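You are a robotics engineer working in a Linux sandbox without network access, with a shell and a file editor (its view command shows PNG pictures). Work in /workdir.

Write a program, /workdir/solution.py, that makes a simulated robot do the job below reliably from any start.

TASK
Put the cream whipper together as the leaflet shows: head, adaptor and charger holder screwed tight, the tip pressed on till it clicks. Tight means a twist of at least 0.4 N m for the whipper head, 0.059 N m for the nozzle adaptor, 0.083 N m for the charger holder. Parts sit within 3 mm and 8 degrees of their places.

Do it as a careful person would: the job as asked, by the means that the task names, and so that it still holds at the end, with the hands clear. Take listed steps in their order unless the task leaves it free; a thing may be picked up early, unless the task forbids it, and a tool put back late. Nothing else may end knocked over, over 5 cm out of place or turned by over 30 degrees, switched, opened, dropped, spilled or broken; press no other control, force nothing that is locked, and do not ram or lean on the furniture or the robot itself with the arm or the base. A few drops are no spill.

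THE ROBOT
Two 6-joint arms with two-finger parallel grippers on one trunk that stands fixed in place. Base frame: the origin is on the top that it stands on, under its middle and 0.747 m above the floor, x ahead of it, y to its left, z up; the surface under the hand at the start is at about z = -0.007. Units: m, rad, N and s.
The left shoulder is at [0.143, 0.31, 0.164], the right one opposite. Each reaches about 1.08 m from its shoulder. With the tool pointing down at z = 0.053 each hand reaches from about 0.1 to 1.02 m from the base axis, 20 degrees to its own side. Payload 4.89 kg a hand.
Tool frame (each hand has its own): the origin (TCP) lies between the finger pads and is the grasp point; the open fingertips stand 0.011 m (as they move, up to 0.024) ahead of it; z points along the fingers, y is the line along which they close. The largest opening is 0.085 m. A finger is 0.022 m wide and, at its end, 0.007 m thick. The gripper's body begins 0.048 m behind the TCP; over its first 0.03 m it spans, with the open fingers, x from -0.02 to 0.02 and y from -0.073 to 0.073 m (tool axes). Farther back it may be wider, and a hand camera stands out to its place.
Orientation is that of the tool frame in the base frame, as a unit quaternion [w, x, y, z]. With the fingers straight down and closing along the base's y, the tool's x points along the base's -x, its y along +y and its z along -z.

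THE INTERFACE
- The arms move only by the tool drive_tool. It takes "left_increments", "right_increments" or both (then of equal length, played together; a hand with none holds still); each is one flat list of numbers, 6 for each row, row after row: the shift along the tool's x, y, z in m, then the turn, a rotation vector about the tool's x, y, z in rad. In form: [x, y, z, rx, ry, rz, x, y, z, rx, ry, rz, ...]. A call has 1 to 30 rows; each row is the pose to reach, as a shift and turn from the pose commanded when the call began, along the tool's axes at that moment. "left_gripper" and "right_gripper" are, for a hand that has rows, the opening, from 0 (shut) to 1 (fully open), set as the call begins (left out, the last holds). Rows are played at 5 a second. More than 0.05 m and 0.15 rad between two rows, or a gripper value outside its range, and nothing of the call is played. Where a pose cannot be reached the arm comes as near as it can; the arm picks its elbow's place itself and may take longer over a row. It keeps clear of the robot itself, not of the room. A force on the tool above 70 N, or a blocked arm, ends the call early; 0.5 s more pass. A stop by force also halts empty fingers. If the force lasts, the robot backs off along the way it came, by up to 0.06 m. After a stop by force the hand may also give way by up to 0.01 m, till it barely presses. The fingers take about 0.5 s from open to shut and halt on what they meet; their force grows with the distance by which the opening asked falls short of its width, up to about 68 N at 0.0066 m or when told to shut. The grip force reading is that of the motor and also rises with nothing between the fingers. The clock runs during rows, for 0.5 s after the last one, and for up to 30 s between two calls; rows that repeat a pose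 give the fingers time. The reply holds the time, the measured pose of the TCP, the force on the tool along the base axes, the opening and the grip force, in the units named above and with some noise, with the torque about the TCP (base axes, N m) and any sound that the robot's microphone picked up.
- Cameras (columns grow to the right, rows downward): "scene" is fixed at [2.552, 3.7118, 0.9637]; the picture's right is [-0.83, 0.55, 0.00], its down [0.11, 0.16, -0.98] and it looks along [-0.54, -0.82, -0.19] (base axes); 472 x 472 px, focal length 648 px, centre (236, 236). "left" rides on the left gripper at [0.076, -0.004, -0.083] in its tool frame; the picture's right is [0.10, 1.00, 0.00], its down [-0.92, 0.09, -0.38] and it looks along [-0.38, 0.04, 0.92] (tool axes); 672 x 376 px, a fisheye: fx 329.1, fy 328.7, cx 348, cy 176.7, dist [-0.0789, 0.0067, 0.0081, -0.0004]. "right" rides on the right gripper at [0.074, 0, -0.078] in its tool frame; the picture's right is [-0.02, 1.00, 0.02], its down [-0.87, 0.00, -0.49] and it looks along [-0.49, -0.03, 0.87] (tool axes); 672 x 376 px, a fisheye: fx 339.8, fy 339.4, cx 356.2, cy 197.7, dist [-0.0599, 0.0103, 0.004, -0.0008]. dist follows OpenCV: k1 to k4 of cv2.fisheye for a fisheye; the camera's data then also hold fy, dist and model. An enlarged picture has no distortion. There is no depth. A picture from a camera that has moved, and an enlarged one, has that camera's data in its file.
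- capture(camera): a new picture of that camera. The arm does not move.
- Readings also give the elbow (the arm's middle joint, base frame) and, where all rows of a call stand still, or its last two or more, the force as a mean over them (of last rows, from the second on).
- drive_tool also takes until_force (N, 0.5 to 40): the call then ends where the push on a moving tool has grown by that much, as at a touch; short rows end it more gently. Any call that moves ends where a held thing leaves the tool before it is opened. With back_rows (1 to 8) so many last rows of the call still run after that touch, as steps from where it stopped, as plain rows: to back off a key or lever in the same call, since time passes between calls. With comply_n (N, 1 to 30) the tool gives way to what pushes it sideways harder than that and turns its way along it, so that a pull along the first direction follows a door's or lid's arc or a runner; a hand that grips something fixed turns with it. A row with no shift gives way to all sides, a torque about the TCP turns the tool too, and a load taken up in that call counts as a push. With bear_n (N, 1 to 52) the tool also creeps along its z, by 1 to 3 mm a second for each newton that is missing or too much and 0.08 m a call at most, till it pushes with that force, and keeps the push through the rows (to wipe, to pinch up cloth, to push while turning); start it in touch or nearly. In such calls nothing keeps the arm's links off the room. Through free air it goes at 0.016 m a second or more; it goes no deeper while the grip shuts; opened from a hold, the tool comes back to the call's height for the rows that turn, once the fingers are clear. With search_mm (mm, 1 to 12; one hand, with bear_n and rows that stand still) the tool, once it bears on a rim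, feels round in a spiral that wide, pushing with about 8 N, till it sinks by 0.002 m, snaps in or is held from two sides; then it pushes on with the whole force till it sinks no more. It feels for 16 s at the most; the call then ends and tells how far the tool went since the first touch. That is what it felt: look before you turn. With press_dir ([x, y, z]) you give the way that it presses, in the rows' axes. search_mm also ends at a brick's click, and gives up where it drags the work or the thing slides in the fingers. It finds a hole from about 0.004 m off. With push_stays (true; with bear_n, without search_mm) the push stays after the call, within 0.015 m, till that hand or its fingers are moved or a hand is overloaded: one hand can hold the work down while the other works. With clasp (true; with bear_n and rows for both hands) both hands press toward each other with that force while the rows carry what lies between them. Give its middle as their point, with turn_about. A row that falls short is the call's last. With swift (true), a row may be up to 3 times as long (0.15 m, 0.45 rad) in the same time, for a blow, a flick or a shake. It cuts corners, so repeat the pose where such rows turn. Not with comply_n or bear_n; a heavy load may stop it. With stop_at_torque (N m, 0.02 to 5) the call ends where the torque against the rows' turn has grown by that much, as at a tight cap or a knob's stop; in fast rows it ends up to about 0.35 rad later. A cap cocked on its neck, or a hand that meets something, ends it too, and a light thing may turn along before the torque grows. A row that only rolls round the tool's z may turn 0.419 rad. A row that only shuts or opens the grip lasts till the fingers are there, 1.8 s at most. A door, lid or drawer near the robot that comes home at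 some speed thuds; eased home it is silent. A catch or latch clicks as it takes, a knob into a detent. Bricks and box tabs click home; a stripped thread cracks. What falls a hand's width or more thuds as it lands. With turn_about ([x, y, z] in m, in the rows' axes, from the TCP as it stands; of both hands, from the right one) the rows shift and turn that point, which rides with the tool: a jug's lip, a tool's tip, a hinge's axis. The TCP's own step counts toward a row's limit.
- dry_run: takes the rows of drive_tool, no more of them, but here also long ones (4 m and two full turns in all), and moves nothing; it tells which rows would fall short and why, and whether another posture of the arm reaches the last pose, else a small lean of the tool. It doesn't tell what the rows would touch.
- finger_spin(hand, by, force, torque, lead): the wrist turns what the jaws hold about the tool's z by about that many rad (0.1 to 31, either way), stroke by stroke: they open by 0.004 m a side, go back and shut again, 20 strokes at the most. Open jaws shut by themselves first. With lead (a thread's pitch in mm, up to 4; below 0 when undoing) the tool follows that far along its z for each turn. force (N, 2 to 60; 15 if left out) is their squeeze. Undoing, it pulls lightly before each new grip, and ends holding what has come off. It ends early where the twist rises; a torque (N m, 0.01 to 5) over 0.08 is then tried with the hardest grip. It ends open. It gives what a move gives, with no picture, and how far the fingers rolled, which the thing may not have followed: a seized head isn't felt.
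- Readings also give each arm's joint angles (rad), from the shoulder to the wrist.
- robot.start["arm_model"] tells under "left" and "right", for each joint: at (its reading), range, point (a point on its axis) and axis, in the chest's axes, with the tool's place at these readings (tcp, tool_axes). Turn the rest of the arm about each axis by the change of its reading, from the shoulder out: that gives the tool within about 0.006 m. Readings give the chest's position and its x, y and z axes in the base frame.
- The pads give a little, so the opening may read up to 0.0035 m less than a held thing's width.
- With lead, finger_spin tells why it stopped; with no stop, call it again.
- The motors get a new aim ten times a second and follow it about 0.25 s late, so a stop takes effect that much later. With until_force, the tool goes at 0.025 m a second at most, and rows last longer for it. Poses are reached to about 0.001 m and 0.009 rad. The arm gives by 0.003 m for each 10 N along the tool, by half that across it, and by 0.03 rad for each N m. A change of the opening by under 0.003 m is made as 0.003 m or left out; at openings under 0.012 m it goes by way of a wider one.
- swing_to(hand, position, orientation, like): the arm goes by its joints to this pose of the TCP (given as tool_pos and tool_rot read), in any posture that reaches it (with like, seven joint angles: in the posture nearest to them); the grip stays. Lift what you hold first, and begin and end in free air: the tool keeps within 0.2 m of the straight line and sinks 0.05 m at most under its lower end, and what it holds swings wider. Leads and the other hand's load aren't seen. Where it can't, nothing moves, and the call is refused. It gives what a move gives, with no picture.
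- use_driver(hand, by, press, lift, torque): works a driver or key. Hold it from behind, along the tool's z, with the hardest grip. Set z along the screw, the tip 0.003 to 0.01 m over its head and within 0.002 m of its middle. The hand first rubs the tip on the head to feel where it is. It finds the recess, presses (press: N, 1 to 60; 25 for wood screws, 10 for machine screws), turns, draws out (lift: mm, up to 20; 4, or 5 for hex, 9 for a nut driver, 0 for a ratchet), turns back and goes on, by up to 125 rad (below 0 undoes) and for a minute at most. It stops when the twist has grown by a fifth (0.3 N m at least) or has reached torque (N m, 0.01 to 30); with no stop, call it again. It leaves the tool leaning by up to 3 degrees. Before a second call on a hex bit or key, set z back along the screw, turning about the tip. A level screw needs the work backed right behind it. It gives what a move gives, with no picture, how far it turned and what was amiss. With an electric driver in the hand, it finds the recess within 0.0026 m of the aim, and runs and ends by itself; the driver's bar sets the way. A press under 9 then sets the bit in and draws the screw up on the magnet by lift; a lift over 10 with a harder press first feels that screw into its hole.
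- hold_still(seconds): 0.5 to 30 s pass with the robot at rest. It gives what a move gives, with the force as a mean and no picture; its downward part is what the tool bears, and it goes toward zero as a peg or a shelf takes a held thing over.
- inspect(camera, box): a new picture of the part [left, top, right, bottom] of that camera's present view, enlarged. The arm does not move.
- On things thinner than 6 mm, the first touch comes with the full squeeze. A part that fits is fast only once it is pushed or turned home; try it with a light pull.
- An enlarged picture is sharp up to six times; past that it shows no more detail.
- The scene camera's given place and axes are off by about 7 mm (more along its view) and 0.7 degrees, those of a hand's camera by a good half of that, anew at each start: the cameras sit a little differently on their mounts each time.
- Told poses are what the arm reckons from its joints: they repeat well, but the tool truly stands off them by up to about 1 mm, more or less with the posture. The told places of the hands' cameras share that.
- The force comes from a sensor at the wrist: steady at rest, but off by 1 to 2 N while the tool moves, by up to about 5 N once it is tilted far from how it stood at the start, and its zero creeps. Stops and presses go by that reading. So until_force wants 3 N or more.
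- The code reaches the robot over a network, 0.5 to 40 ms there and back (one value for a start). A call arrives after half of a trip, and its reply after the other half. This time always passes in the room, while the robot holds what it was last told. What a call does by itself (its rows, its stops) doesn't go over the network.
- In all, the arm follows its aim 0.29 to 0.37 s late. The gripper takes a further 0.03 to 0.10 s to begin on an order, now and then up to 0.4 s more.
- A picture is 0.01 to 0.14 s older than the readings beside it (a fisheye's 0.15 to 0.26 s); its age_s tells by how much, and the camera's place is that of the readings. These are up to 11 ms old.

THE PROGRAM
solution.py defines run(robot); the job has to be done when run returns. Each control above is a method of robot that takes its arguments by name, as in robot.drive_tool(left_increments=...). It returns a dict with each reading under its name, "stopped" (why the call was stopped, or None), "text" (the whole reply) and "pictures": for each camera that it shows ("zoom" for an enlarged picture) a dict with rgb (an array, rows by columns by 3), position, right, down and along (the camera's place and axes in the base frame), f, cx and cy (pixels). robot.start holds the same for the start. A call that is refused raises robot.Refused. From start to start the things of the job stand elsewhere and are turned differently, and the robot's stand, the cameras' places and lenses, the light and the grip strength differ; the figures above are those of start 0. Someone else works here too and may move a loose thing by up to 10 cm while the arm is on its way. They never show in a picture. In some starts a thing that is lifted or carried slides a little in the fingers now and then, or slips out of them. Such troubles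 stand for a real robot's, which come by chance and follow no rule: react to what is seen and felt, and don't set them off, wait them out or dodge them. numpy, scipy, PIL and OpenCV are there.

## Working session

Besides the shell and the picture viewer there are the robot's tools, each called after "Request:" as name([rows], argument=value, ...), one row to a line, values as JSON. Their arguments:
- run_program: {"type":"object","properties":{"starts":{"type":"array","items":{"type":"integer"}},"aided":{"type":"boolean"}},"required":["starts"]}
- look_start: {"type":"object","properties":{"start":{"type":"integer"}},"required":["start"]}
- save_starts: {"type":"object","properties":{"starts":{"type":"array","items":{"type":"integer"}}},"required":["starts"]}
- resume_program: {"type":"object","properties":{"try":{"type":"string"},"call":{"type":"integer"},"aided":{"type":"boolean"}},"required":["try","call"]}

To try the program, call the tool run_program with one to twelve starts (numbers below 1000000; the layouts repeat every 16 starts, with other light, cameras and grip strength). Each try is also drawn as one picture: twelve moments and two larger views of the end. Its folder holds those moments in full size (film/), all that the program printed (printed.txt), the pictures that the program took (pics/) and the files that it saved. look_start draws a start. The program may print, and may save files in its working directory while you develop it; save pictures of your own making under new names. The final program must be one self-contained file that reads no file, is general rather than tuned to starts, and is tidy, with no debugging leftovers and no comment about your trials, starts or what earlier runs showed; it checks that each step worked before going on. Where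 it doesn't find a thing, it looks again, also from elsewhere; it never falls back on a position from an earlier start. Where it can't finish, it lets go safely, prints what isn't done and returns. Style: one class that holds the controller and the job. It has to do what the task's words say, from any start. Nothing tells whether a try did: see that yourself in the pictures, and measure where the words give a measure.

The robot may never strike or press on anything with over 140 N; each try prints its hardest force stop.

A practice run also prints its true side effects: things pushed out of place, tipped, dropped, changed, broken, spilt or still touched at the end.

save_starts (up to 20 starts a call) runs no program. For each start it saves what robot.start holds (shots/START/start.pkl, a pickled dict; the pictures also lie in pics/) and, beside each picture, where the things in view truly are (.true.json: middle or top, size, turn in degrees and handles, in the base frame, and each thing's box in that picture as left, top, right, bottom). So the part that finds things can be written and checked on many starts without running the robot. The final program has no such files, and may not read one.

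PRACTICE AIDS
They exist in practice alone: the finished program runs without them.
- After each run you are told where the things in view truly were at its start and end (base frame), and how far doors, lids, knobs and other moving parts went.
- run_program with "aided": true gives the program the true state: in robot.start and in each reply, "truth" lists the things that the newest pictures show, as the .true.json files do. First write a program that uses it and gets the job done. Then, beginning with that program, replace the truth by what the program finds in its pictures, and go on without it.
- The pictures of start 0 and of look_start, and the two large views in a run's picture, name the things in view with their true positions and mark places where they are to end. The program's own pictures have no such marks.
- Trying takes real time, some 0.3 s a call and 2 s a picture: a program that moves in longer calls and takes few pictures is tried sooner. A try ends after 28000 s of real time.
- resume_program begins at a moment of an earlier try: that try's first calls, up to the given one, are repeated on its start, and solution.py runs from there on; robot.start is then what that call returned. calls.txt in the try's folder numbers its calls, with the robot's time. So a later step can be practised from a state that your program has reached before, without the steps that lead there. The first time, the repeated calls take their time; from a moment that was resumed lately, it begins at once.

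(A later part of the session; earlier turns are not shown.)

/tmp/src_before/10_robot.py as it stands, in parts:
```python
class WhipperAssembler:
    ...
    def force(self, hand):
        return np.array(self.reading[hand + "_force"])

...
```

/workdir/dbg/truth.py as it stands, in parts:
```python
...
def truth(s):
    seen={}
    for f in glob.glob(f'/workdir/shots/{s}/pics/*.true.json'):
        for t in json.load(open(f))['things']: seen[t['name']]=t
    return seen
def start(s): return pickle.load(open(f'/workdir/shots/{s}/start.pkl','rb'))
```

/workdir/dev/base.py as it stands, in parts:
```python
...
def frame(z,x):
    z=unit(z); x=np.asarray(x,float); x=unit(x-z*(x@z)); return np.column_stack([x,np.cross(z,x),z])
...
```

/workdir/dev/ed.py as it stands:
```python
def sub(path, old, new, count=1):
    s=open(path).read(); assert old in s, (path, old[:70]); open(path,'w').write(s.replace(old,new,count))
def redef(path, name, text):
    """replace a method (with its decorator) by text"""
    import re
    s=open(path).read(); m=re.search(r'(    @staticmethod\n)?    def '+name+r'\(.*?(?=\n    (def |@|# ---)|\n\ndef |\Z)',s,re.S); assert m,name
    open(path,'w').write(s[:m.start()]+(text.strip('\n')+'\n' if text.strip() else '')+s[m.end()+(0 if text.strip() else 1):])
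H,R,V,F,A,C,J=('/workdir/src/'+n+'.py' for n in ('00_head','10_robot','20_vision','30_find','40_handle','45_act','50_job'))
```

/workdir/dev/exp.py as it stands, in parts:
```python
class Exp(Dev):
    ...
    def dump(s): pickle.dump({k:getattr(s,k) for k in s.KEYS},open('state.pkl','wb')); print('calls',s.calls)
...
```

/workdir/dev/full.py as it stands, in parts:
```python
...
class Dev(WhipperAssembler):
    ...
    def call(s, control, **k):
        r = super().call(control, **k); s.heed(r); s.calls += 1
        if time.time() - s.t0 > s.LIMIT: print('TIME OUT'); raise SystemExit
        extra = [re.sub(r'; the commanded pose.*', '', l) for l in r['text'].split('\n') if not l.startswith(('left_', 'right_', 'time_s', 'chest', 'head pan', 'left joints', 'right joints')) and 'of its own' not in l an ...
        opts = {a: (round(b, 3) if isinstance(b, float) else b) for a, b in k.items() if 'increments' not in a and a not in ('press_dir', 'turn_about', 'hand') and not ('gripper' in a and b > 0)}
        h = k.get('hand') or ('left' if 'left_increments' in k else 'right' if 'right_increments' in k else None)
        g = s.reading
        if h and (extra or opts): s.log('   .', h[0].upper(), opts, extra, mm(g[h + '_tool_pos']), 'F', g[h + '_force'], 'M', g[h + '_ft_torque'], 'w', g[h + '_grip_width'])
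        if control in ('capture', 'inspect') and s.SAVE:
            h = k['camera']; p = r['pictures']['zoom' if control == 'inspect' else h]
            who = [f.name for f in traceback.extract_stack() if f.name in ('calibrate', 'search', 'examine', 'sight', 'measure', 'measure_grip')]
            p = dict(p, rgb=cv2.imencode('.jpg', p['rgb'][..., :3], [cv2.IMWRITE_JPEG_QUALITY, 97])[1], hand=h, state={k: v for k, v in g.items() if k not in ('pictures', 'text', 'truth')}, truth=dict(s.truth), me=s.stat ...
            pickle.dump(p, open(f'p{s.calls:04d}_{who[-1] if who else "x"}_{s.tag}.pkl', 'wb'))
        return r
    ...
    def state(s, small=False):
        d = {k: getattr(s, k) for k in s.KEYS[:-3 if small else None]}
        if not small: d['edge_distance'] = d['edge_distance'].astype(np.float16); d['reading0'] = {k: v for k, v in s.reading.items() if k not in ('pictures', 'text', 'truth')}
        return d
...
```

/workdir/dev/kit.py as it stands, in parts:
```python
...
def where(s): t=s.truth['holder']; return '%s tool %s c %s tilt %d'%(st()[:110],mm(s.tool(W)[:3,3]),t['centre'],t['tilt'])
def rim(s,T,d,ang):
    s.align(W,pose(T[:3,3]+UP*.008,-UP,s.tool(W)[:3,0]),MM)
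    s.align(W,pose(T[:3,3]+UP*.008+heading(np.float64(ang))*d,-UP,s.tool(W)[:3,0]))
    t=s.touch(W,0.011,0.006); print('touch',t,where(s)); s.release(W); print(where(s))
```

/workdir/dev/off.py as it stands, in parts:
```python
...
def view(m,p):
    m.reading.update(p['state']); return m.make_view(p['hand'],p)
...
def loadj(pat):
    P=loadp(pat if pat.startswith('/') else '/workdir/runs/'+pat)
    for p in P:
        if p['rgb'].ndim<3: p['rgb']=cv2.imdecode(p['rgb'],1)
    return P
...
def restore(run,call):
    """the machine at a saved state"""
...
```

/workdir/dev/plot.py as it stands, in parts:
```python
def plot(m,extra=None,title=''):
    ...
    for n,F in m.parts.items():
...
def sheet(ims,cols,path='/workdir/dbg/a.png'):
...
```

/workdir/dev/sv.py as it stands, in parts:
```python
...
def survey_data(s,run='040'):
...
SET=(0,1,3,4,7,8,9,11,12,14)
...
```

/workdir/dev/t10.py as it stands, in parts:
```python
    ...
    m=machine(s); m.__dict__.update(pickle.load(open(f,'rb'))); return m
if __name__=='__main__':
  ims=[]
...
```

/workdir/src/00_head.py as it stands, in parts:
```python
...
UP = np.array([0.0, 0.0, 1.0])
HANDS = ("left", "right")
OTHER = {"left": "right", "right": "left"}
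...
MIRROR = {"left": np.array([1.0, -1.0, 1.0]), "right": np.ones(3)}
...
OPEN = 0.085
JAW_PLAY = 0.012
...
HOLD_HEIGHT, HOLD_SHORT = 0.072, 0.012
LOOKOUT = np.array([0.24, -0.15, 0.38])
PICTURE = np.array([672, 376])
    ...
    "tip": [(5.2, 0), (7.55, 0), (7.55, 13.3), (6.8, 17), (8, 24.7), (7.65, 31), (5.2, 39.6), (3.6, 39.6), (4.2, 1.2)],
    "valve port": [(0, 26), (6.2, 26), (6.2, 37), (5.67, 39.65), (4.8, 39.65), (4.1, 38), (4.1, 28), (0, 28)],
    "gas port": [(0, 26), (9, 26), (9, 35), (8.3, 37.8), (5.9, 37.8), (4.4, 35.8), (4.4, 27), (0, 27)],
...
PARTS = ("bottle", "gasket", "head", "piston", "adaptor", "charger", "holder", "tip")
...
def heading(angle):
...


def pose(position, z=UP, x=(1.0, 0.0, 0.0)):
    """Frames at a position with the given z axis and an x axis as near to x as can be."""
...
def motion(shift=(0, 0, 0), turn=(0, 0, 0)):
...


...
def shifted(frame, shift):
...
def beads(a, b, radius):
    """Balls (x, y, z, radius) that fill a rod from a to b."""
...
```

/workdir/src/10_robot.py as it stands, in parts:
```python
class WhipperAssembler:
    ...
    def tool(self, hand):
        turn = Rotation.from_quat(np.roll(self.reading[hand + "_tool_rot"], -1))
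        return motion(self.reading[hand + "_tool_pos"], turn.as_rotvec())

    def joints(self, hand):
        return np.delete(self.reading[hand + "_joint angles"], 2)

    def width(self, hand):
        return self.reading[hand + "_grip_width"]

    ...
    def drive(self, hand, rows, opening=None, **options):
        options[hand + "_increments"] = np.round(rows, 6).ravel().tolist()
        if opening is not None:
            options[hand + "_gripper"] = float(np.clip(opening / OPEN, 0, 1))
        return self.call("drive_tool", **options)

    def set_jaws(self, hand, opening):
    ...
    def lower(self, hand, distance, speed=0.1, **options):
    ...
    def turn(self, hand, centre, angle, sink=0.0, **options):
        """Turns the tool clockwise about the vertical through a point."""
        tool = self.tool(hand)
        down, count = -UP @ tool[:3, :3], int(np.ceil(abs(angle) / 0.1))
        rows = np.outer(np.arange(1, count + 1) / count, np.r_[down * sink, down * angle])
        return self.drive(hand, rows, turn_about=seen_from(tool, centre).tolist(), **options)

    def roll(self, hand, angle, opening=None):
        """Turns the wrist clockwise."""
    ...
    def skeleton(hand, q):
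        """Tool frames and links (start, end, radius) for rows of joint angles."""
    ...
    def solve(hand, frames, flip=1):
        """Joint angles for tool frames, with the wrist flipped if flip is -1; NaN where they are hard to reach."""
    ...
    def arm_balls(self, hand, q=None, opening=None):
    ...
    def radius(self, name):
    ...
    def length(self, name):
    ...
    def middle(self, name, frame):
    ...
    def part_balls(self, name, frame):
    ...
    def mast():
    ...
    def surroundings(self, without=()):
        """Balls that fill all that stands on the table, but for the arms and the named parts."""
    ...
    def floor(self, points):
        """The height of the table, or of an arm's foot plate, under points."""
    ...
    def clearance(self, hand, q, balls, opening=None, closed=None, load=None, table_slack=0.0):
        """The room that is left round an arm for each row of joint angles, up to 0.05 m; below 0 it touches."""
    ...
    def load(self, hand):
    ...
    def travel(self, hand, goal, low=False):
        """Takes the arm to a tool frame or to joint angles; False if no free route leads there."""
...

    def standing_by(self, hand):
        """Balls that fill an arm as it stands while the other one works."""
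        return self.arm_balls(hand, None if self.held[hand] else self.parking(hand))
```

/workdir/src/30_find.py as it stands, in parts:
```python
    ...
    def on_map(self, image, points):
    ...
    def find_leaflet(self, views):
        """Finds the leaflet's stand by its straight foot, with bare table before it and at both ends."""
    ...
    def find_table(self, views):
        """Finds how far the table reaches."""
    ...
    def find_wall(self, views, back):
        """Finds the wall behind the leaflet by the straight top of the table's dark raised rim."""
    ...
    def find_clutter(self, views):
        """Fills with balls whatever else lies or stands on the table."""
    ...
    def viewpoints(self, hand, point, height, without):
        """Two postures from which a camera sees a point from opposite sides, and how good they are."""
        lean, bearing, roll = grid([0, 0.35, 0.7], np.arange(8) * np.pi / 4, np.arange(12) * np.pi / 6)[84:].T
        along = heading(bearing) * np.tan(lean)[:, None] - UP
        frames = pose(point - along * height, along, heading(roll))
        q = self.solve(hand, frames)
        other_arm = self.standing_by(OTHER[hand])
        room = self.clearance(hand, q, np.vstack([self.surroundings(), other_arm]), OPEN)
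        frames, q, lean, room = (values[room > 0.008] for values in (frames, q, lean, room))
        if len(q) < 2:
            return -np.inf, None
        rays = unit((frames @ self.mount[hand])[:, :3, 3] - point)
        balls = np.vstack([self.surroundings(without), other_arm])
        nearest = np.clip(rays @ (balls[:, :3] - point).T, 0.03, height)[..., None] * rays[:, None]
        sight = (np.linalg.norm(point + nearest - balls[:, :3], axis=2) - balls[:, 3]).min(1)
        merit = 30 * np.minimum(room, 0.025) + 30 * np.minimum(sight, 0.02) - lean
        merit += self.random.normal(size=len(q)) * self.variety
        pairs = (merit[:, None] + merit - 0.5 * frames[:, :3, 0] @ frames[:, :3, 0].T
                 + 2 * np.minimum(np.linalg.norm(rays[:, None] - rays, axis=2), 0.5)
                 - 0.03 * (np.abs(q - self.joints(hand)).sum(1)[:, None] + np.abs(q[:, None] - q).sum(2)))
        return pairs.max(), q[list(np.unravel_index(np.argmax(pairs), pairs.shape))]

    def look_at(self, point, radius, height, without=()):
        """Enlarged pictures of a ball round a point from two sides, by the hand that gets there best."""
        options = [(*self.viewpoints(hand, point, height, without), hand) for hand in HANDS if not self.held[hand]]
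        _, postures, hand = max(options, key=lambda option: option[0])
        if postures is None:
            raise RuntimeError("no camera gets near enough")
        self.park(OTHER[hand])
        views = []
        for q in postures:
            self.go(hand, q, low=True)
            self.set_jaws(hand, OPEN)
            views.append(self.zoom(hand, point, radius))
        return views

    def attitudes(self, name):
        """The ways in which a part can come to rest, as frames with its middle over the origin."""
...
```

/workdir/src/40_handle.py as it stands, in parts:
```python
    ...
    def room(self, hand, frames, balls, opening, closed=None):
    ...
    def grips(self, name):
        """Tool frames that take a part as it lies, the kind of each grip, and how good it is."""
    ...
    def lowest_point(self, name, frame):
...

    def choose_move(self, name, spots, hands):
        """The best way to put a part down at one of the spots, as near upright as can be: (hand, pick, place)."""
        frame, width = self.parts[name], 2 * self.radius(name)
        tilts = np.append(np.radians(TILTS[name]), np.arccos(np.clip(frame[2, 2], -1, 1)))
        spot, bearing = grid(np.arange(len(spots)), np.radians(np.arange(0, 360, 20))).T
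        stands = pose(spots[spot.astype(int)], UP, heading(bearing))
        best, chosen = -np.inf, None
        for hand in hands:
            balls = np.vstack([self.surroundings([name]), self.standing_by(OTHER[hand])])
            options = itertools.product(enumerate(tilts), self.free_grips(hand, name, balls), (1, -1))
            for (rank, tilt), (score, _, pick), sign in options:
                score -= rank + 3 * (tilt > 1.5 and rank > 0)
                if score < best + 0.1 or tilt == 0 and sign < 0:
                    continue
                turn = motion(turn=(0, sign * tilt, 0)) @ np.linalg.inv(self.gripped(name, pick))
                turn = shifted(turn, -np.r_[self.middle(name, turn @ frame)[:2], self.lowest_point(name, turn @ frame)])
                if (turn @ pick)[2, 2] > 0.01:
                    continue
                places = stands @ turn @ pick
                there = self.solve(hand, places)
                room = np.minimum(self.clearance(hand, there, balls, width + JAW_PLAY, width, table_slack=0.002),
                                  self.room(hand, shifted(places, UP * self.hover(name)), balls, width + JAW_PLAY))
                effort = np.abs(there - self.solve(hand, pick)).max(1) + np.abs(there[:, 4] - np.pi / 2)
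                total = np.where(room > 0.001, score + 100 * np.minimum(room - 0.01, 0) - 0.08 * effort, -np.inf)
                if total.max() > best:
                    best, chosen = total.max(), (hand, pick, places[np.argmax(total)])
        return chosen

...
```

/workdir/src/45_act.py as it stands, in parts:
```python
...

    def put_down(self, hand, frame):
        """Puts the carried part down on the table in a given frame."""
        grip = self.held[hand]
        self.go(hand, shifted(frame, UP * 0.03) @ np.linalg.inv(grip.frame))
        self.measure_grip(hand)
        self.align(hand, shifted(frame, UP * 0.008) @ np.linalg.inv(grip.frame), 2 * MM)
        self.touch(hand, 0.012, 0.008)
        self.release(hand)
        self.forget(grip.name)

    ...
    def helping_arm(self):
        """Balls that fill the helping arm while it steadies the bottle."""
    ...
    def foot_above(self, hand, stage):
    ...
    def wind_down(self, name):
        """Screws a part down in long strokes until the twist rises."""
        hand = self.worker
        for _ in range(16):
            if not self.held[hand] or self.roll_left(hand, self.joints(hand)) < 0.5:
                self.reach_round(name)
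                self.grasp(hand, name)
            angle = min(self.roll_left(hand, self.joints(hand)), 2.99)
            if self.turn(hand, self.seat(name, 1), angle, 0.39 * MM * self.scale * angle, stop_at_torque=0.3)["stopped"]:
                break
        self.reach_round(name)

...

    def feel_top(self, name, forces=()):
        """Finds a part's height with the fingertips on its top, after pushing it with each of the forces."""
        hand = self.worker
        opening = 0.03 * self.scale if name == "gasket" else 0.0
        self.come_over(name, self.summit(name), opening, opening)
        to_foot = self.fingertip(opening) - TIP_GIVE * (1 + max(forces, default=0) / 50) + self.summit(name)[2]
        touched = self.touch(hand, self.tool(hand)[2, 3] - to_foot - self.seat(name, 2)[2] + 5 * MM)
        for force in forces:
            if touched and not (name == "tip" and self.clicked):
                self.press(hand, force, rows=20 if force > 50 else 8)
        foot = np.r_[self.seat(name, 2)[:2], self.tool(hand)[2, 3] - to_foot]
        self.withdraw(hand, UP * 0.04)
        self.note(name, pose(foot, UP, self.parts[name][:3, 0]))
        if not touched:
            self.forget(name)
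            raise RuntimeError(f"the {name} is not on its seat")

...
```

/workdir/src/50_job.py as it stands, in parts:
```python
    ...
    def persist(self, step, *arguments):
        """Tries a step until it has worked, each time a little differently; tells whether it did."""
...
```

```bash
cd /workdir/dev && cat > worlds.py <<'E'
"""worlds after the survey, cached in /tmp/W*.pkl"""
exec(open('/workdir/dev/sv.py').read()); exec(open('/workdir/dev/plot.py').read())
import re
KEYS=('parts','scale','table','walls','leaflet','clutter','edge_distance','mount')
def true_frame(t,n):
    c=np.array(t['centre'],float); a=np.radians(t['yaw'])
    if n=='head': return pose(np.r_[c[:2],t['foot_top_z'][0]]-heading(a+np.pi/2)*(t['size'][1]-t['size'][0])/2,UP,heading(a))
    if t['tilt']<30: return pose(np.r_[c[:2],t['foot_top_z'][0]])
    return pose(c-heading(a)*t['size'][2]/2,heading(a),UP)
def states(run): return sorted(int(re.findall(r'state(\d+)',f)[0]) for f in glob.glob(f'/workdir/runs/{run}/state*.pkl'))
def wide(run):
    m=restore(run,states(run)[0]); r=dict(m.reading)
    V=[view(m,p) for p in loadj(f'{run}/p*calibrate*.pkl') if 'dist' in p]; m.reading=r; return m,V
def world(s):
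    f=f'/tmp/W{s}.pkl'
    if not os.path.exists(f):
        if str(s).isdigit():
            m,V=survey_data(int(s)); m.find_table(V); m.find_wall(V,m.find_leaflet(V)); m.rule_out(V,m.leaflet)
            m.scale=m.truth['bottle']['size'][2]/.122; m.table=m.truth['bottle']['foot_top_z'][0]
            for n in PARTS: m.parts[n]=true_frame(m.truth[n],n)
        else:
            m,V=wide(s); t=m.table; m.table=-.005; m.find_table(V); m.find_wall(V,m.find_leaflet(V)); m.rule_out(V,m.leaflet); m.table=t
        for n in m.parts: m.rule_out(V,m.part_balls(n,m.parts[n]))
        m.find_clutter(V); pickle.dump({k:getattr(m,k) for k in KEYS},open(f,'wb'))
    return pickle.load(open(f,'rb'))
ALL=[str(s) for s in SET]+[os.path.basename(d) for d in sorted(glob.glob('/workdir/runs/067_start*'),key=lambda d:int(d.split('start')[1]))]
E
cat > fake.py <<'E'
"""kinematic stand-in for the robot: exercises planning and control flow only"""
exec(open('/workdir/dev/worlds.py').read())
import traceback
def mm(v): return '(' + ' '.join('%.0f' % (x * 1e3) for x in np.ravel(v)) + ')'
class Fake(WhipperAssembler):
    def __init__(s,w,seed=0,slip=0.0,force=None):
        super().__init__(SimpleNamespace(start=pickle.load(open('/workdir/shots/0/start.pkl','rb'))))
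        s.__dict__.update(world(w)); s.true=dict(s.parts); s.rng=np.random.default_rng(seed); s.slip=slip; s.events=[]; s.calls=0; s.between={h:0 for h in HANDS}; s.force=dict(force or {}); s.worst=1
        for h in HANDS: s.put(h,s.solve(h,pose(LOOKOUT*MIRROR[h],-UP,(-1,0,0)))[0])
    def put(s,h,q):
        F=s.skeleton(h,q)[0][0]; s.reading[h+'_joint angles']=np.insert(q,2,0); s.reading[h+'_tool_pos']=F[:3,3]; s.reading[h+'_tool_rot']=np.roll(Rotation.from_matrix(F[:3,:3]).as_quat(),1)
    def call(s,control,**k):
        global JOINT_LOW,JOINT_HIGH
        s.calls+=1
        if control=='drive_tool':
            h='left' if 'left_increments' in k else 'right'; T=s.tool(h); A=motion(k.get('turn_about',(0,0,0)))
            if h+'_gripper' in k:
                w=k[h+'_gripper']*OPEN; s.reading[h+'_grip_width']=max(w,s.between[h])
                if w>s.between[h]: s.between[h]=0
            keep=JOINT_LOW,JOINT_HIGH; JOINT_LOW=JOINT_LOW-[.2,.2,.1,.2,.3,.07]; JOINT_HIGH=JOINT_HIGH+[.2,.2,.05,.2,.3,.07]
            for row in np.reshape(k[h+'_increments'],(-1,6)):
                F=T@A@motion(row[:3],row[3:])@np.linalg.inv(A); Q=[q for f in (1,-1) for q in s.solve(h,F,f) if not np.isnan(q[0])]
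                q=min(Q,key=lambda q:np.abs(q-s.joints(h)).max()) if Q else None
                if q is None or np.abs(q-s.joints(h)).max()>.7: s.events.append('UNREACH '+'<'.join(f.name for f in traceback.extract_stack()[::-1][2:6])); break
                s.put(h,q)
            JOINT_LOW,JOINT_HIGH=keep
            if 'stop_at_torque' in k: s.turns=getattr(s,'turns',0)+1; return {'stopped':s.turns%8==0,'text':''}
        return {'stopped':None,'text':'stopped'}
    def grasp(s,h,n,carried=False):
        s.between[h]=2*s.radius(n)*(.45 if n=='gasket' else 1); super().grasp(h,n,carried)
        if carried: s.will=s.rng.random()<s.slip or n in s.force
    def release(s,h):
        n=s.held[h].name; super().release(h); s.true[n]=s.parts[n].copy()
        if traceback.extract_stack()[-2].name in('put_down','recover'):
            F=s.parts[n]; c=np.r_[s.middle(n,F)[:2],s.table]; z=F[2,2]
            up={'gasket':np.sign(z+1e-3),'head':1 if z>.7 else -1 if z<-.7 else 0}.get(n,np.round(z*.55))
            if up: s.true[n]=pose(c+UP*(up<0)*s.length('valve port' if n=='head' else n),UP*up,np.cross(F[:3,1],UP*up) if abs(F[2,1])<.7 else F[:3,0])
    def follow(s,h,route):
        g=s.held[h]
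        if g and g.carried and s.will:
            s.will=False; route=route[:max(3,int(len(route)*s.rng.uniform(.1,.95)))]; super().follow(h,route); n=g.name
            for _ in range(200):
                p=np.r_[s.tool(h)[:2,3],s.table]+heading(s.rng.uniform(0,7))*s.rng.uniform(.01,.18); A=s.attitudes(n)
                kinds={}
                for a in A: kinds.setdefault(tuple(a[2,:3].round(2)),[]).append(a)
                if n=='gasket': kinds={k:v for k,v in kinds.items() if abs(k[2])>.99}
                elif n!='head': kinds={k:v for k,v in kinds.items() if abs(k[2])<.1}
                if n in s.force: kinds={k:v for k,v in kinds.items() if abs(k[2]-s.force[n])<.2}
                A=list(kinds.values())[s.rng.integers(len(kinds))]; F=shifted(A[s.rng.integers(len(A))],p)
                a,b=s.part_balls(n,F),s.surroundings([n])
                if (np.linalg.norm(a[:,None,:3]-b[:,:3],axis=2)-a[:,3:]-b[:,3]).min()>-.004 and s.on_map(s.edge_distance,p)>.01 and s.floor(p)==s.table and all(p@w<d for w,d in s.walls): break
            s.force.pop(n,0); s.true[n]=F; s.between[h]=0; s.reading[h+'_grip_width']=0; s.events.append('slip %s %s up=%s'%(n,mm(p),F[2,:3].round(1))); raise RuntimeError('slip')
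        super().follow(h,route)
    def touch(s,h,d,speed=0):
        who=traceback.extract_stack()[-2].name
        s.lower(h,s.foot_above(h,1) if who=='set_on' else d-{'feel_top':.005,'put_down':.004,'settle':.005,'recover':0}[who]); return True
    def twist(s,h): return 1.0*bool(s.held[h])
    def zoom(s,h,p,r): s.calls+=1; return SimpleNamespace(tool=s.tool(h))
    def look(s,h): s.calls+=1; return SimpleNamespace(tool=s.tool(h))
    def rule_out(s,v,b): pass
    def fit_part(s,v,n,F,*a,**k): return F.copy(),1.0,s.scale
    def sightings(s,n,V):
        p=np.r_[s.middle(n,s.true[n])[:2],s.table]; return [p] if np.linalg.norm((V[0].tool[:3,3]-p)[:2])<.4 else []
    def recognise(s,n,V,p): return s.true[n].copy(),1.0*(np.linalg.norm((s.middle(n,s.true[n])-p)[:2])<.025),s.scale
    def relocate(s,n,spots=None):
        s.events.append('reloc '+n); super().relocate(n,spots); s.events[-1]+=' -> %s %.1f'%(mm(s.parts[n][:2,3]),s.parts[n][2,2])
    def choose_site(s):
        t=time.time(); r=super().choose_site(); s.events.append('site %s %s %.0fs'%(r and s.helper,r and mm(s.site[:2]),time.time()-t)); return r
    def report(s,e):
        if not isinstance(e,RuntimeError): raise e
        if str(e)!='slip': s.events.append('!! %s [%s]'%(e,'<'.join(f.name for f in traceback.extract_tb(e.__traceback__)[::-1][:-1])))
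    def job(s):
        ok=all(s.persist(s.add,n) for n in PARTS[1:]); return s.persist(s.clear_away) and ok
def trial(w,seed=0,slip=0.0,force=None):
    m=Fake(w,seed,slip,force); t=time.time(); ok=m.job(); ev=[(k,len(list(g))) for k,g in itertools.groupby(m.events)]
    print(w,seed,'OK' if ok else 'FAILED',m.calls,'calls %.0fs'%(time.time()-t),'|',' | '.join(k+(' x%d'%n if n>1 else '') for k,n in ev),flush=True); return m
if __name__=='__main__' and len(sys.argv)>1:
    part,seed,slip=int(sys.argv[1]),int(sys.argv[2]),float(sys.argv[3])
    for i,w in enumerate(ALL):
        if i%2==part: trial(w,seed+i,slip,eval(sys.argv[4]) if len(sys.argv)>4 else None)
E
export OMP_NUM_THREADS=1 OPENBLAS_NUM_THREADS=1; (timeout 550 python3 fake.py 0 0 0 > /tmp/f0.txt 2>&1 & timeout 550 python3 fake.py 1 0 0 > /tmp/f1.txt 2>&1; wait); cat /tmp/f0.txt /tmp/f1.txt | cut -c1-600
```

```text
0 0 OK 480 calls 23s | site right (205 -35) 4s | reloc bottle -> (205 -35) 1.0 | reloc tip -> (325 83) 0.0 x2 | reloc tip -> (325 118) 0.0 | reloc tip -> (415 210) 1.0 | !! no grip takes the tip to its seat [bring<add]
3 2 OK 432 calls 18s | site left (345 140) 7s | reloc bottle -> (345 140) 1.0 | reloc head -> (100 -140) 1.0 | reloc tip -> (415 -210) 1.0
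7 4 OK 377 calls 13s | site left (240 35) 5s | reloc bottle -> (240 35) 1.0
9 6 OK 404 calls 15s | site left (205 35) 5s | reloc bottle -> (205 35) 1.0 | reloc tip -> (415 -280) 1.0
12 8 FAILED 394 calls 35s | site left (135 -105) 7s | reloc bottle -> (135 -105) 1.0 | reloc gasket -> (485 -210) 1.0 | reloc charger | !! no hand can take the charger [relocate<relocate<bring<add] | reloc charger | !! no hand can take the charger [relocate<relocate<bring<add] | reloc charger | !! no hand can take the charger [relocate<relocate<bring<add] | site left (135 -105) 0s | reloc charger | !! no hand can take the charger [relocate<relocate<bring<add] | reloc charger | !! no hand can take the charger [relocate<relocate<bring<add] | reloc charger | !! no hand can take the charger [reloc
067_start96 10 OK 399 calls 14s | site right (205 -35) 4s | reloc bottle -> (205 -35) 1.0 | reloc tip -> (450 245) 1.0
067_start99 12 OK 457 calls 21s | site left (345 140) 8s | reloc bottle -> (345 140) 1.0 | reloc head -> (135 -70) 1.0 | reloc tip -> (435 -210) -0.0 | reloc tip -> (345 -105) 1.0
067_start101 14 OK 428 calls 21s | site left (275 0) 10s | reloc bottle -> (275 -0) 1.0 | reloc gasket -> (450 -245) 1.0 | reloc tip -> (399 -168) -0.0
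067_start103 16 OK 377 calls 12s | site left (240 35) 4s | reloc bottle -> (240 35) 1.0
067_start105 18 OK 402 calls 14s | site left (205 35) 4s | reloc bottle -> (205 35) 1.0 | reloc tip -> (380 -245) 1.0
067_start108 20 OK 453 calls 26s | site left (135 -105) 13s | reloc bottle -> (135 -105) 1.0 | reloc gasket | !! the right arm found no free way [go<put_down<relocate<relocate<bring<add] | reloc gasket -> (485 -210) 1.0 | reloc holder -> (328 -137) 0.0
1 1 OK 379 calls 14s | site right (450 -105) 7s | reloc bottle -> (450 -105) 1.0
4 3 OK 374 calls 31s | site left (205 35) 23s | reloc bottle -> (205 35) 1.0
8 5 OK 402 calls 33s | site right (485 -35) 25s | reloc bottle -> (485 -35) 1.0 | reloc tip -> (221 91) 0.0
11 7 OK 403 calls 21s | site left (240 35) 11s | reloc bottle -> (240 35) 1.0 | reloc gasket -> (135 -140) 1.0
14 9 FAILED 1529 calls 124s | site left (275 70) 6s | reloc bottle -> (275 70) 1.0 | reloc head -> (170 -35) 1.0 | reloc adaptor -> (260 -203) -0.0 x4 | !! no grip takes the adaptor to its seat [bring<add] | reloc adaptor -> (260 -203) -0.0 x3 | reloc adaptor -> (295 -203) -0.0 | !! no grip takes the adaptor to its seat [bring<add] | reloc adaptor -> (295 -203) -0.0 x4 | !! no grip takes the adaptor to its seat [bring<add] | site left (275 70) 1s | reloc adaptor -> (295 -203) -0.0 x4 | !! no grip takes the adaptor to its seat [bring<add] | reloc adaptor -> (295 -203) -0.0 | reloc adaptor -> (2
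067_start98 11 OK 405 calls 15s | site right (380 -210) 7s | reloc bottle -> (380 -210) 1.0 | reloc tip -> (240 70) 1.0
067_start100 13 OK 371 calls 30s | site right (485 48) 22s | reloc adaptor -> (195 -18) -0.0
067_start102 15 OK 402 calls 18s | site left (205 35) 8s | reloc bottle -> (205 35) 1.0 | reloc tip -> (364 -92) -0.0
067_start104 17 OK 397 calls 35s | site right (485 0) 26s | reloc bottle -> (485 -0) 1.0 | reloc adaptor -> (418 195) -0.0
067_start107 19 OK 433 calls 26s | site left (240 35) 13s | reloc bottle -> (240 35) 1.0 | reloc gasket | !! the right arm found no free way [go<put_down<relocate<relocate<bring<add] | reloc gasket -> (135 -140) 1.0
067_start110 21 FAILED 502 calls 35s | site left (275 70) 5s | reloc bottle -> (275 70) 1.0 | reloc head -> (170 -35) 1.0 | reloc tip | !! no hand can take the tip [relocate<relocate<bring<add] | reloc tip | !! no hand can take the tip [relocate<relocate<bring<add] | reloc tip | !! no hand can take the tip [relocate<relocate<bring<add] | site left (275 70) 1s | reloc tip | !! no hand can take the tip [relocate<relocate<bring<add] | reloc tip | !! no hand can take the tip [relocate<relocate<bring<add] | reloc tip | !! no hand can take the tip [relocate<relocate<bring<add] | reloc tip | !! no ha
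```

```bash
cd /workdir/dev && export OMP_NUM_THREADS=1 OPENBLAS_NUM_THREADS=1; cat > /tmp/a.py <<'E'
exec(open('fake.py').read().split("if __name__")[0])
ims=[]
for w,n in (('12','charger'),('14','adaptor'),('067_start110','tip'),('0','tip')):
    m=Fake(w); m.choose_site(); ims.append(plot(m,title=w)); print(w,n,mm(m.middle(n,m.parts[n])),m.parts[n][:3,2],m.table,m.lowest_point(n,m.parts[n]))
    T,K,M=m.grips(n); W=2*m.radius(n)
    for h in HANDS:
        q=m.solve(h,T); print('  ',h,len(T),'reach',(~np.isnan(q[:,0])).sum(),end=' ')
        for name,b in [('none',np.array([[9,9,9,.01]])),('leaflet',m.leaflet),('clutter',m.clutter),('mast',m.mast()),('all',m.surroundings([n]))]:
            if len(b): r=np.minimum(m.room(h,T,b,W+JAW_PLAY,W),m.room(h,shifted(T,UP*.05),b,W+2*JAW_PLAY)); print(name,(r>.001).sum(),'%.4f'%r.max(),end=' | ')
        print()
sheet(ims,2)
E
python3 - < /tmp/a.py
```

```text
12 charger (135 -296 0) [-0.8988  0.4384  0.    ] -0.008 -0.0086577868852459
   left 80 reach 80 none 68 0.0108 | leaflet 68 0.0108 | clutter 68 0.0108 | mast 11 0.0080 | all 11 0.0080 | 
   right 80 reach 16 none 0 -0.0161 | leaflet 0 -0.0161 | clutter 0 -0.0161 | mast 0 -0.0161 | all 0 -0.0161 | 
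14 adaptor (141 -208 2) [-0.9272 -0.3746  0.    ] -0.008 -0.00859016393442623
   left 82 reach 82 none 68 0.0110 | leaflet 53 0.0110 | clutter 68 0.0110 | mast 55 0.0110 | all 40 0.0110 | 
   right 82 reach 20 none 19 0.0109 | leaflet 19 0.0109 | clutter 19 0.0109 | mast 19 0.0109 | all 19 0.0109 | 
067_start110 tip (52 -285 1) [-0.994  -0.1095  0.    ] -0.008234962896273151 -0.00823496289627315
   left 64 reach 64 none 51 0.0115 | leaflet 51 0.0115 | clutter 51 0.0115 | mast 4 0.0115 | all 4 0.0115 | 
   right 64 reach 7 none 0 -0.0242 | leaflet 0 -0.0242 | clutter 0 -0.0242 | mast 0 -0.0242 | all 0 -0.0242 | 
0 tip (24 121 1) [-0.8829 -0.4695  0.    ] -0.007 -0.007065573770491802
   left 60 reach 52 none 45 0.0114 | leaflet 45 0.0114 | clutter 45 0.0114 | mast 20 0.0114 | all 20 0.0114 | 
   right 60 reach 60 none 52 0.0114 | leaflet 52 0.0114 | clutter 49 0.0114 | mast 20 0.0114 | all 16 0.0114 | 
```

View /workdir/dbg/a.png

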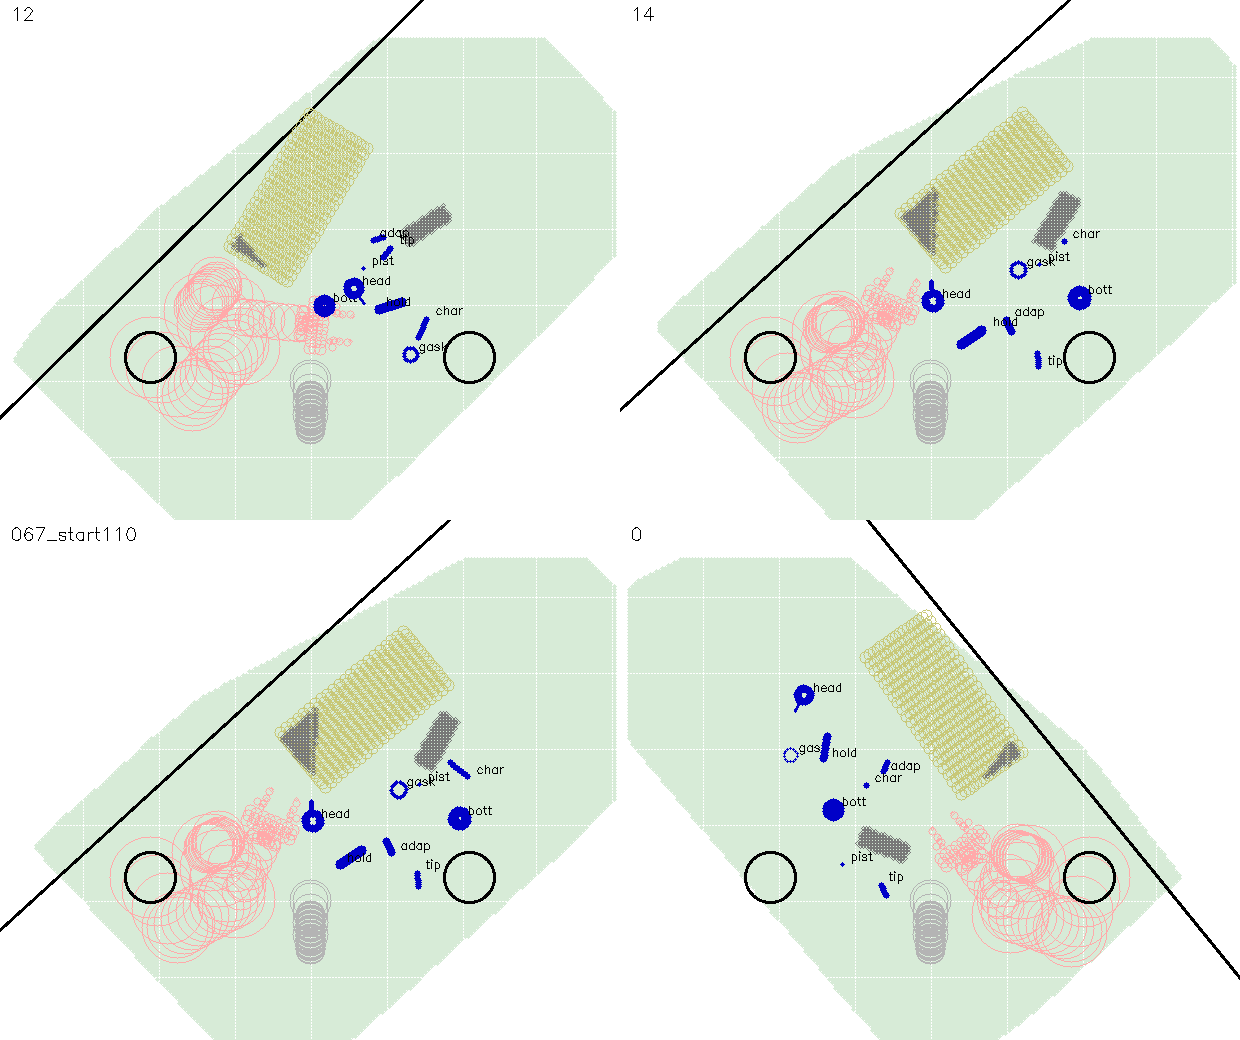

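```bash
cd /workdir/dev && export OMP_NUM_THREADS=1 OPENBLAS_NUM_THREADS=1; grep -n "standing_by\|\.park(\|parking(" ../src/*.py; cat > /tmp/e.py <<'E'
exec(open('ed.py').read())
redef(R,'parking','''
    def parking(self, hand, point=MIDDLE):
        """A posture with the arm drawn up and turned away from a point where the other one works."""
        postures = np.array([(base, -0.2, 0.95, 0.75, np.pi / 2, 0.0) for base in np.linspace(-1.5, 1.2, 10)])
        column = beads(np.r_[point[:2], 0], np.r_[point[:2], 0.4], 0.15)
        merit = (10 * np.minimum(self.clearance(hand, postures, self.surroundings(), OPEN), 0.03)
                 + self.clearance(hand, postures, column, OPEN) - 0.02 * np.abs(postures[:, 0] + 0.3))
        return postures[np.argmax(merit)]
''')
redef(R,'park','''
    def park(self, hand, point=MIDDLE):
        posture = self.parking(hand, point)
        if not self.held[hand] and np.abs(self.joints(hand) - posture).max() > 0.03:
            self.travel(hand, posture)
''')
redef(R,'standing_by','''
    def standing_by(self, hand, point=MIDDLE):
        """Balls that fill an arm as it stands while the other one works at a point."""
        return self.arm_balls(hand, None if self.held[hand] else self.parking(hand, point))
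''')
sub(H,'LOOKOUT = ','MIDDLE = np.array([0.35, 0.0, 0.0])\nLOOKOUT = ')
sub(F,'other_arm = self.standing_by(OTHER[hand])','other_arm = self.standing_by(OTHER[hand], point)')
sub(F,'''        self.park(OTHER[hand])
        views = []''','''        self.park(OTHER[hand], point)
        views = []''')
sub(F,'''            self.park(OTHER[hand])
            self.set_jaws(hand, OPEN)''','''            self.park(OTHER[hand], point)
            self.set_jaws(hand, OPEN)''')
sub(C,'''        self.park(OTHER[hand])
        self.set_jaws(hand, width + 2''','''        self.park(OTHER[hand], self.parts[name][:3, 3])
        self.set_jaws(hand, width + 2''')
sub(A,'''            balls = np.vstack([self.surroundings([name]), self.standing_by(OTHER[hand])])
            options''','''            balls = np.vstack([self.surroundings([name]), self.standing_by(OTHER[hand], frame[:3, 3])])
            options''')
sub(A,'''                total = np.where(room > 0.001, score + 100 * np.minimum(room - 0.01, 0) - 0.08 * effort, -np.inf)
''','''                total = np.where(room > 0.001, score + 100 * np.minimum(room - 0.01, 0) - 0.08 * effort, -np.inf)
                if tilt > 1.5 and self.hold is not None:
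                    total -= 1.5 * ~self.can_raise(name, stands @ turn @ frame)
''')
sub(A,'''    def choose_move(''','''    def can_raise(self, name, frames):
        """Whether the working hand can lean in over the top end of a part that lies in each of the frames."""
        tools = pose(frames[:, :3, 3] + UP * 0.015, -0.8 * frames[:, :3, 2] - 0.6 * UP, (0.01, 0, 1))
        tools = shifted(tools, frames[:, :3, 2] * self.length(name))
        balls = np.vstack([self.surroundings([name]), self.helping_arm()])
        return self.room(self.worker, tools, balls, 2 * self.radius(name) + JAW_PLAY) > 0.005

    def choose_move(''')
E
python3 /tmp/e.py;  (timeout 550 python3 fake.py 0 0 0 > /tmp/f0.txt 2>&1 & timeout 550 python3 fake.py 1 0 0 > /tmp/f1.txt 2>&1; wait); cat /tmp/f0.txt /tmp/f1.txt | cut -c1-420
```

```text
../src/10_robot.py:418:    def parking(self, hand):
../src/10_robot.py:424:        posture = self.parking(hand)
../src/10_robot.py:428:    def standing_by(self, hand):
../src/10_robot.py:430:        return self.arm_balls(hand, None if self.held[hand] else self.parking(hand))
../src/30_find.py:159:        other_arm = self.standing_by(OTHER[hand])
../src/30_find.py:181:        self.park(OTHER[hand])
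../src/30_find.py:292:            self.park(OTHER[hand])
../src/40_handle.py:139:            balls = np.vstack([self.surroundings([name]), self.standing_by(OTHER[hand])])
../src/40_handle.py:166:        balls = np.vstack([self.surroundings(self.fitted), self.standing_by(OTHER[hand])])
../src/40_handle.py:224:            balls = np.vstack([self.surroundings(), self.standing_by(OTHER[hand])])
../src/40_handle.py:226:            if merit > best and self.plan(hand, self.parking(hand), self.before_hold(hand, q), balls) is not None:
../src/45_act.py:48:        self.park(OTHER[hand])
../src/45_act.py:130:        self.park(self.worker)
../src/45_act.py:147:            self.park(self.worker)
../src/50_job.py:27:            free = self.clearance(hand, q, np.vstack([self.surroundings(), self.standing_by(OTHER[hand])]), 0.0) > 0.02
../src/50_job.py:29:                self.park(OTHER[hand])
../src/50_job.py:139:            self.park(hand)
0 0 OK 427 calls 18s | site right (205 -35) 5s | reloc bottle -> (205 -35) 1.0 | reloc tip -> (364 147) -0.0 | reloc tip -> (415 245) 1.0
3 2 OK 432 calls 19s | site left (345 140) 7s | reloc bottle -> (345 140) 1.0 | reloc head -> (100 -140) 1.0 | reloc tip -> (415 -210) 1.0
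7 4 OK 377 calls 13s | site left (240 35) 5s | reloc bottle -> (240 35) 1.0
9 6 OK 406 calls 15s | site left (205 35) 5s | reloc bottle -> (205 35) 1.0 | reloc tip -> (415 -280) 1.0
12 8 FAILED 415 calls 45s | site left (135 -105) 8s | reloc bottle -> (135 -105) 1.0 | reloc gasket -> (485 -210) 1.0 | reloc charger | !! no hand can take the charger [relocate<relocate<bring<add] | reloc charger | !! no hand can take the charger [relocate<relocate<bring<add] | reloc charger | !! no hand can take the charger [relocate<relocate<bring<add] | site left (135 -105) 0s | reloc charger | !! no hand can tak
067_start96 10 OK 399 calls 15s | site right (205 -35) 5s | reloc bottle -> (205 -35) 1.0 | reloc tip -> (450 245) 1.0
067_start99 12 OK 457 calls 25s | site left (345 140) 9s | reloc bottle -> (345 140) 1.0 | reloc head -> (135 -70) 1.0 | reloc tip -> (434 -217) -0.0 | reloc tip -> (310 -70) 1.0
067_start101 14 OK 428 calls 24s | site left (275 0) 11s | reloc bottle -> (275 -0) 1.0 | reloc gasket -> (450 -245) 1.0 | reloc tip -> (401 -175) 0.0
067_start103 16 OK 376 calls 13s | site left (240 35) 4s | reloc bottle -> (240 35) 1.0
067_start105 18 OK 402 calls 16s | site left (205 35) 5s | reloc bottle -> (205 35) 1.0 | reloc tip -> (380 -280) 1.0
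067_start108 20 OK 491 calls 68s | site left (135 -105) 15s | reloc bottle -> (135 -105) 1.0 | reloc gasket | !! the left arm found no free way [go<take<relocate<relocate<bring<add] | reloc gasket | !! the left arm found no free way [go<take<relocate<relocate<bring<add] | reloc gasket | !! the right arm found no free way [go<put_down<relocate<relocate<bring<add] | site left (135 -105) 5s | reloc gasket | !! the left 
1 1 OK 379 calls 15s | site right (450 -105) 8s | reloc bottle -> (450 -105) 1.0
4 3 OK 374 calls 33s | site left (205 35) 25s | reloc bottle -> (205 35) 1.0
8 5 OK 402 calls 35s | site right (485 -35) 25s | reloc bottle -> (485 -35) 1.0 | reloc tip -> (401 140) 0.0
11 7 OK 402 calls 25s | site left (240 35) 13s | reloc bottle -> (240 35) 1.0 | reloc gasket -> (135 -140) 1.0
14 9 FAILED 520 calls 44s | site left (275 70) 7s | reloc bottle -> (275 70) 1.0 | reloc head -> (170 -35) 1.0 | reloc adaptor -> (295 -182) -0.0 | reloc tip | !! no hand can take the tip [relocate<relocate<bring<add] | reloc tip | !! no hand can take the tip [relocate<relocate<bring<add] | reloc tip | !! no hand can take the tip [relocate<relocate<bring<add] | site left (275 70) 1s | reloc tip | !! no hand can take 
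067_start98 11 OK 406 calls 18s | site right (380 -210) 8s | reloc bottle -> (380 -210) 1.0 | reloc tip -> (240 70) 1.0
067_start100 13 OK 371 calls 35s | site right (485 48) 24s | reloc adaptor -> (237 19) -0.0
067_start102 15 OK 402 calls 21s | site left (205 35) 9s | reloc bottle -> (205 35) 1.0 | reloc tip -> (405 -157) 0.0
067_start104 17 OK 397 calls 38s | site right (485 0) 28s | reloc bottle -> (485 -0) 1.0 | reloc adaptor -> (370 332) -0.0
067_start107 19 OK 405 calls 24s | site left (240 35) 13s | reloc bottle -> (240 35) 1.0 | reloc gasket -> (135 -140) 1.0
067_start110 21 FAILED 531 calls 37s | site left (275 70) 5s | reloc bottle -> (275 70) 1.0 | reloc head -> (170 -35) 1.0 | reloc tip | !! no hand can take the tip [relocate<relocate<bring<add] | reloc tip | !! no hand can take the tip [relocate<relocate<bring<add] | reloc tip | !! no hand can take the tip [relocate<relocate<bring<add] | site left (275 70) 0s | reloc tip | !! no hand can take the tip [relocate<reloca
```

```bash
cd /workdir/dev && export OMP_NUM_THREADS=1 OPENBLAS_NUM_THREADS=1; cat > /tmp/a.py <<'E'
exec(open('fake.py').read().split("if __name__")[0])
class Stop(Fake):
    def report(s,e): raise e
for w,n in (('12','charger'),('14','tip'),('067_start110','tip'),('067_start108','gasket')):
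    m=Stop(w)
    try: m.job()
    except RuntimeError as e: print(w,e)
    T,K,M=m.grips(n); W=2*m.radius(n); h='left'; print('parking',m.parking('right',m.parts[n][:3,3]), m.parts[n][:3,3])
    def t(b): r=np.minimum(m.room(h,T,b,W+JAW_PLAY,W),m.room(h,shifted(T,UP*.05),b,W+2*JAW_PLAY)); return r
    print(' surroundings',(t(m.surroundings([n]))>.001).sum(),' without whipper',(t(m.surroundings([n,*m.fitted]))>.001).sum())
    print(' ',[(round(b,1),int((t(np.vstack([m.surroundings([n,*m.fitted]),m.arm_balls('right',np.array([b,-.2,.95,.75,np.pi/2,0]))]))>.001).sum())) for b in np.linspace(-1.5,2.1,13)])
    ok=t(m.surroundings([n,*m.fitted]))>.001
    print(np.c_[T[ok][:,:3,2],m.solve(h,T[ok])].round(2)[:12])
print(m.robot.start['arm_model']['right'])
E
python3 - < /tmp/a.py | sed 's/np.float64//g' | cut -c1-1500
```

```text
12 no hand can take the charger
parking [ 1.2    -0.2     0.95    0.75    1.5708  0.    ] [ 0.1629 -0.3096  0.    ]
 surroundings 11  without whipper 11
  [((-1.5), 0), ((-1.2), 0), ((-0.9), 0), ((-0.6), 0), ((-0.3), 0), ((0.0), 0), ((0.3), 0), ((0.6), 0), ((0.9), 0), ((1.2), 0), ((1.5), 0), ((1.8), 0), ((2.1), 0)]
[[-0.64  0.31 -0.71  1.12  1.06  0.82  1.22  1.12  0.5 ]
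 [-0.64  0.31 -0.71  1.12  1.05  0.84  1.23  1.12  0.51]
 [-0.64  0.31 -0.71  1.12  1.04  0.86  1.24  1.12  0.51]
 [-0.64  0.31 -0.71  1.13  1.03  0.88  1.25  1.12  0.51]
 [-0.64  0.31 -0.71  1.13  1.02  0.9   1.26  1.11  0.52]
 [-0.78  0.38 -0.5   1.08  1.28  0.46  0.79  1.03  0.35]
 [-0.64  0.31 -0.71  1.12  1.06  0.82  1.22  1.12 -2.64]
 [-0.64  0.31 -0.71  1.12  1.05  0.84  1.23  1.12 -2.64]
 [-0.64  0.31 -0.71  1.12  1.04  0.86  1.24  1.12 -2.63]
 [-0.64  0.31 -0.71  1.13  1.03  0.88  1.25  1.12 -2.63]
 [-0.64  0.31 -0.71  1.13  1.02  0.9   1.26  1.11 -2.63]]
14 no hand can take the tip
parking [-1.5    -0.2     0.95    0.75    1.5708  0.    ] [ 0.0301 -0.2869  0.    ]
 surroundings 9  without whipper 9
  [((-1.5), 0), ((-1.2), 0), ((-0.9), 0), ((-0.6), 0), ((-0.3), 0), ((0.0), 0), ((0.3), 0), ((0.6), 0), ((0.9), 0), ((1.2), 0), ((1.5), 0), ((1.8), 0), ((2.1), 0)]
[[-0.7  -0.06 -0.71  1.13  0.78  1.47  1.91  0.85 -2.05]
 [-0.7  -0.06 -0.71  1.12  0.78  1.47  1.9   0.85 -2.06]
 [-0.7  -0.06 -0.71  1.12  0.78  1.46  1.9   0.85 -2.07]
 [-0.7  -0.06 -0.71  1.13  0.78  1.47  1.91  0.85  1.09]
 [-0.7  -0.06 -0.71  1.12  0.78  1.47  1.9   0.85  1.08]
 [-0.7  -0.06 -0.71  1.12  0.78  1.46  1.9   0.85  1.07]
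 [-0.86 -0.08 -0.5   1.07  0.86  1.4   1.66  0.65  0.86]
 [-0.86 -0.08 -0.5   1.07  0.86  1.4   1.65  0.66  0.85]
 [-0.86 -0.08 -0.5   1.06  0.86  1.39  1.64  0.66  0.84]]
067_start110 no hand can take the tip
parking [-1.5    -0.2     0.95    0.75    1.5708  0.    ] [ 0.0736 -0.2821  0.0007]
 surroundings 4  without whipper 4
  [((-1.5), 0), ((-1.2), 0), ((-0.9), 0), ((-0.6), 0), ((-0.3), 0), ((0.0), 0), ((0.3), 0), ((0.6), 0), ((0.9), 0), ((1.2), 0), ((1.5), 0), ((1.8), 0), ((2.1), 0)]
[[-0.7  -0.08 -0.71  1.14  0.77  1.49  1.95  0.84  1.13]
 [-0.7  -0.08 -0.71  1.14  0.77  1.5   1.96  0.83  1.14]
 [-0.86 -0.09 -0.5   1.08  0.85  1.43  1.71  0.64  0.9 ]
 [-0.86 -0.09 -0.5   1.09  0.84  1.44  1.72  0.63  0.9 ]]
067_start108 the left arm found no free way
parking [-1.5    -0.2     0.95    0.75    1.5708  0.    ] [ 0.0662 -0.2653 -0.0083]
 surroundings 125  without whipper 149
  [((-1.5), 74), ((-1.2), 44), ((-0.9), 0), ((-0.6), 0), ((-0.3), 0), ((0.0), 0), ((0.3), 0), ((0.6), 10), ((0.9), 46), ((1.2), 72), ((1.5), 74), ((1.8), 74), ((2.1), 74)]
[[-0.24 -0.09 -0.97  1.27  0.64  1.64  2.29  1.31  1.63]
 [-0.21 -0.15 -0.97  1.27  0.62  1.69  2.4   1.32  1.9 ]
 [-0.16 -0.2  -0.97  1.28  0.61  1.74  2.5   1.36  2.18]
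 [-0.11 -0.24 -0.97  1.3   0.6   1.77  2.58  1.4   2.47]
 [-0.04 -0.26 -0.97  1.33  0.6   1.79  2.63  1.47  2.75]
 [ 0.09 -0.24 -0.97  1.38  0.61  1.78  2.65  1.62 -2.97]
 [ 0.15 -0.21 -0.97  1.41  0.62  1.75  2.61  1.69 -2.69]
 [ 0.2  -0.16 -0.97  1.43  0.64  1.71  2.54  1.75 -2.41]
 [ 0.24 -0.11 -0.97  1.45  0.65  1.66  2.45  1.79 -2.13]
 [-0.24 -0.09 -0.97  1.27  0.64  1.64  2.29  1.31  1.63]
 [-0.21 -0.15 -0.97  1.27  0.62  1.69  2.4   1.32  1.9 ]
 [-0.16 -0.2  -0.97  1.28  0.61  1.74  2.5   1.36  2.18]]
{'at': [0.74735, 0.17628, 0.0, 1.46119, 1.63782, 1.56853, 0.747], 'range': [[-2.96706, 2.96706], [-1.65806, 1.95477], [0.0, 0.0], [0.03491, 2.86234], [-1.15192, 4.76475], [-2.96706, 2.96706], [-3.05433, 3.05433]], 'point': [[0.06, -0.42, 0.0], [-0.0338, -0.3188, 0.0], [-0.0338, -0.3188, 0.0], [0.1099, -0.3642, 0.4185], [0.3968, -0.0984, 0.3924], [0.3104, -0.0052, 0.3924], [0.3836, 0.063, 0.2924]], 'axis': [[0.0, 0.0, 1.0], [-0.6797, 0.7335, 0.0], [0.0, 0.0, 0.0], [-0.6797, 0.7335, 0.0], [0.6797, -0.7335, 0.0], [-0.7335, -0.6797, -0.0003], [-0.0013, 0.0019, -1.0]], 'slides': [False, False, False, False, False, False, False], 'tcp': [0.3835, 0.0632, 0.1503], 'tool_axes': [[-1.0, -0.0004, 0.0013], [-0.0004, 1.0, 0.0019], [-0.0013, 0.0019, -1.0]]}
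```

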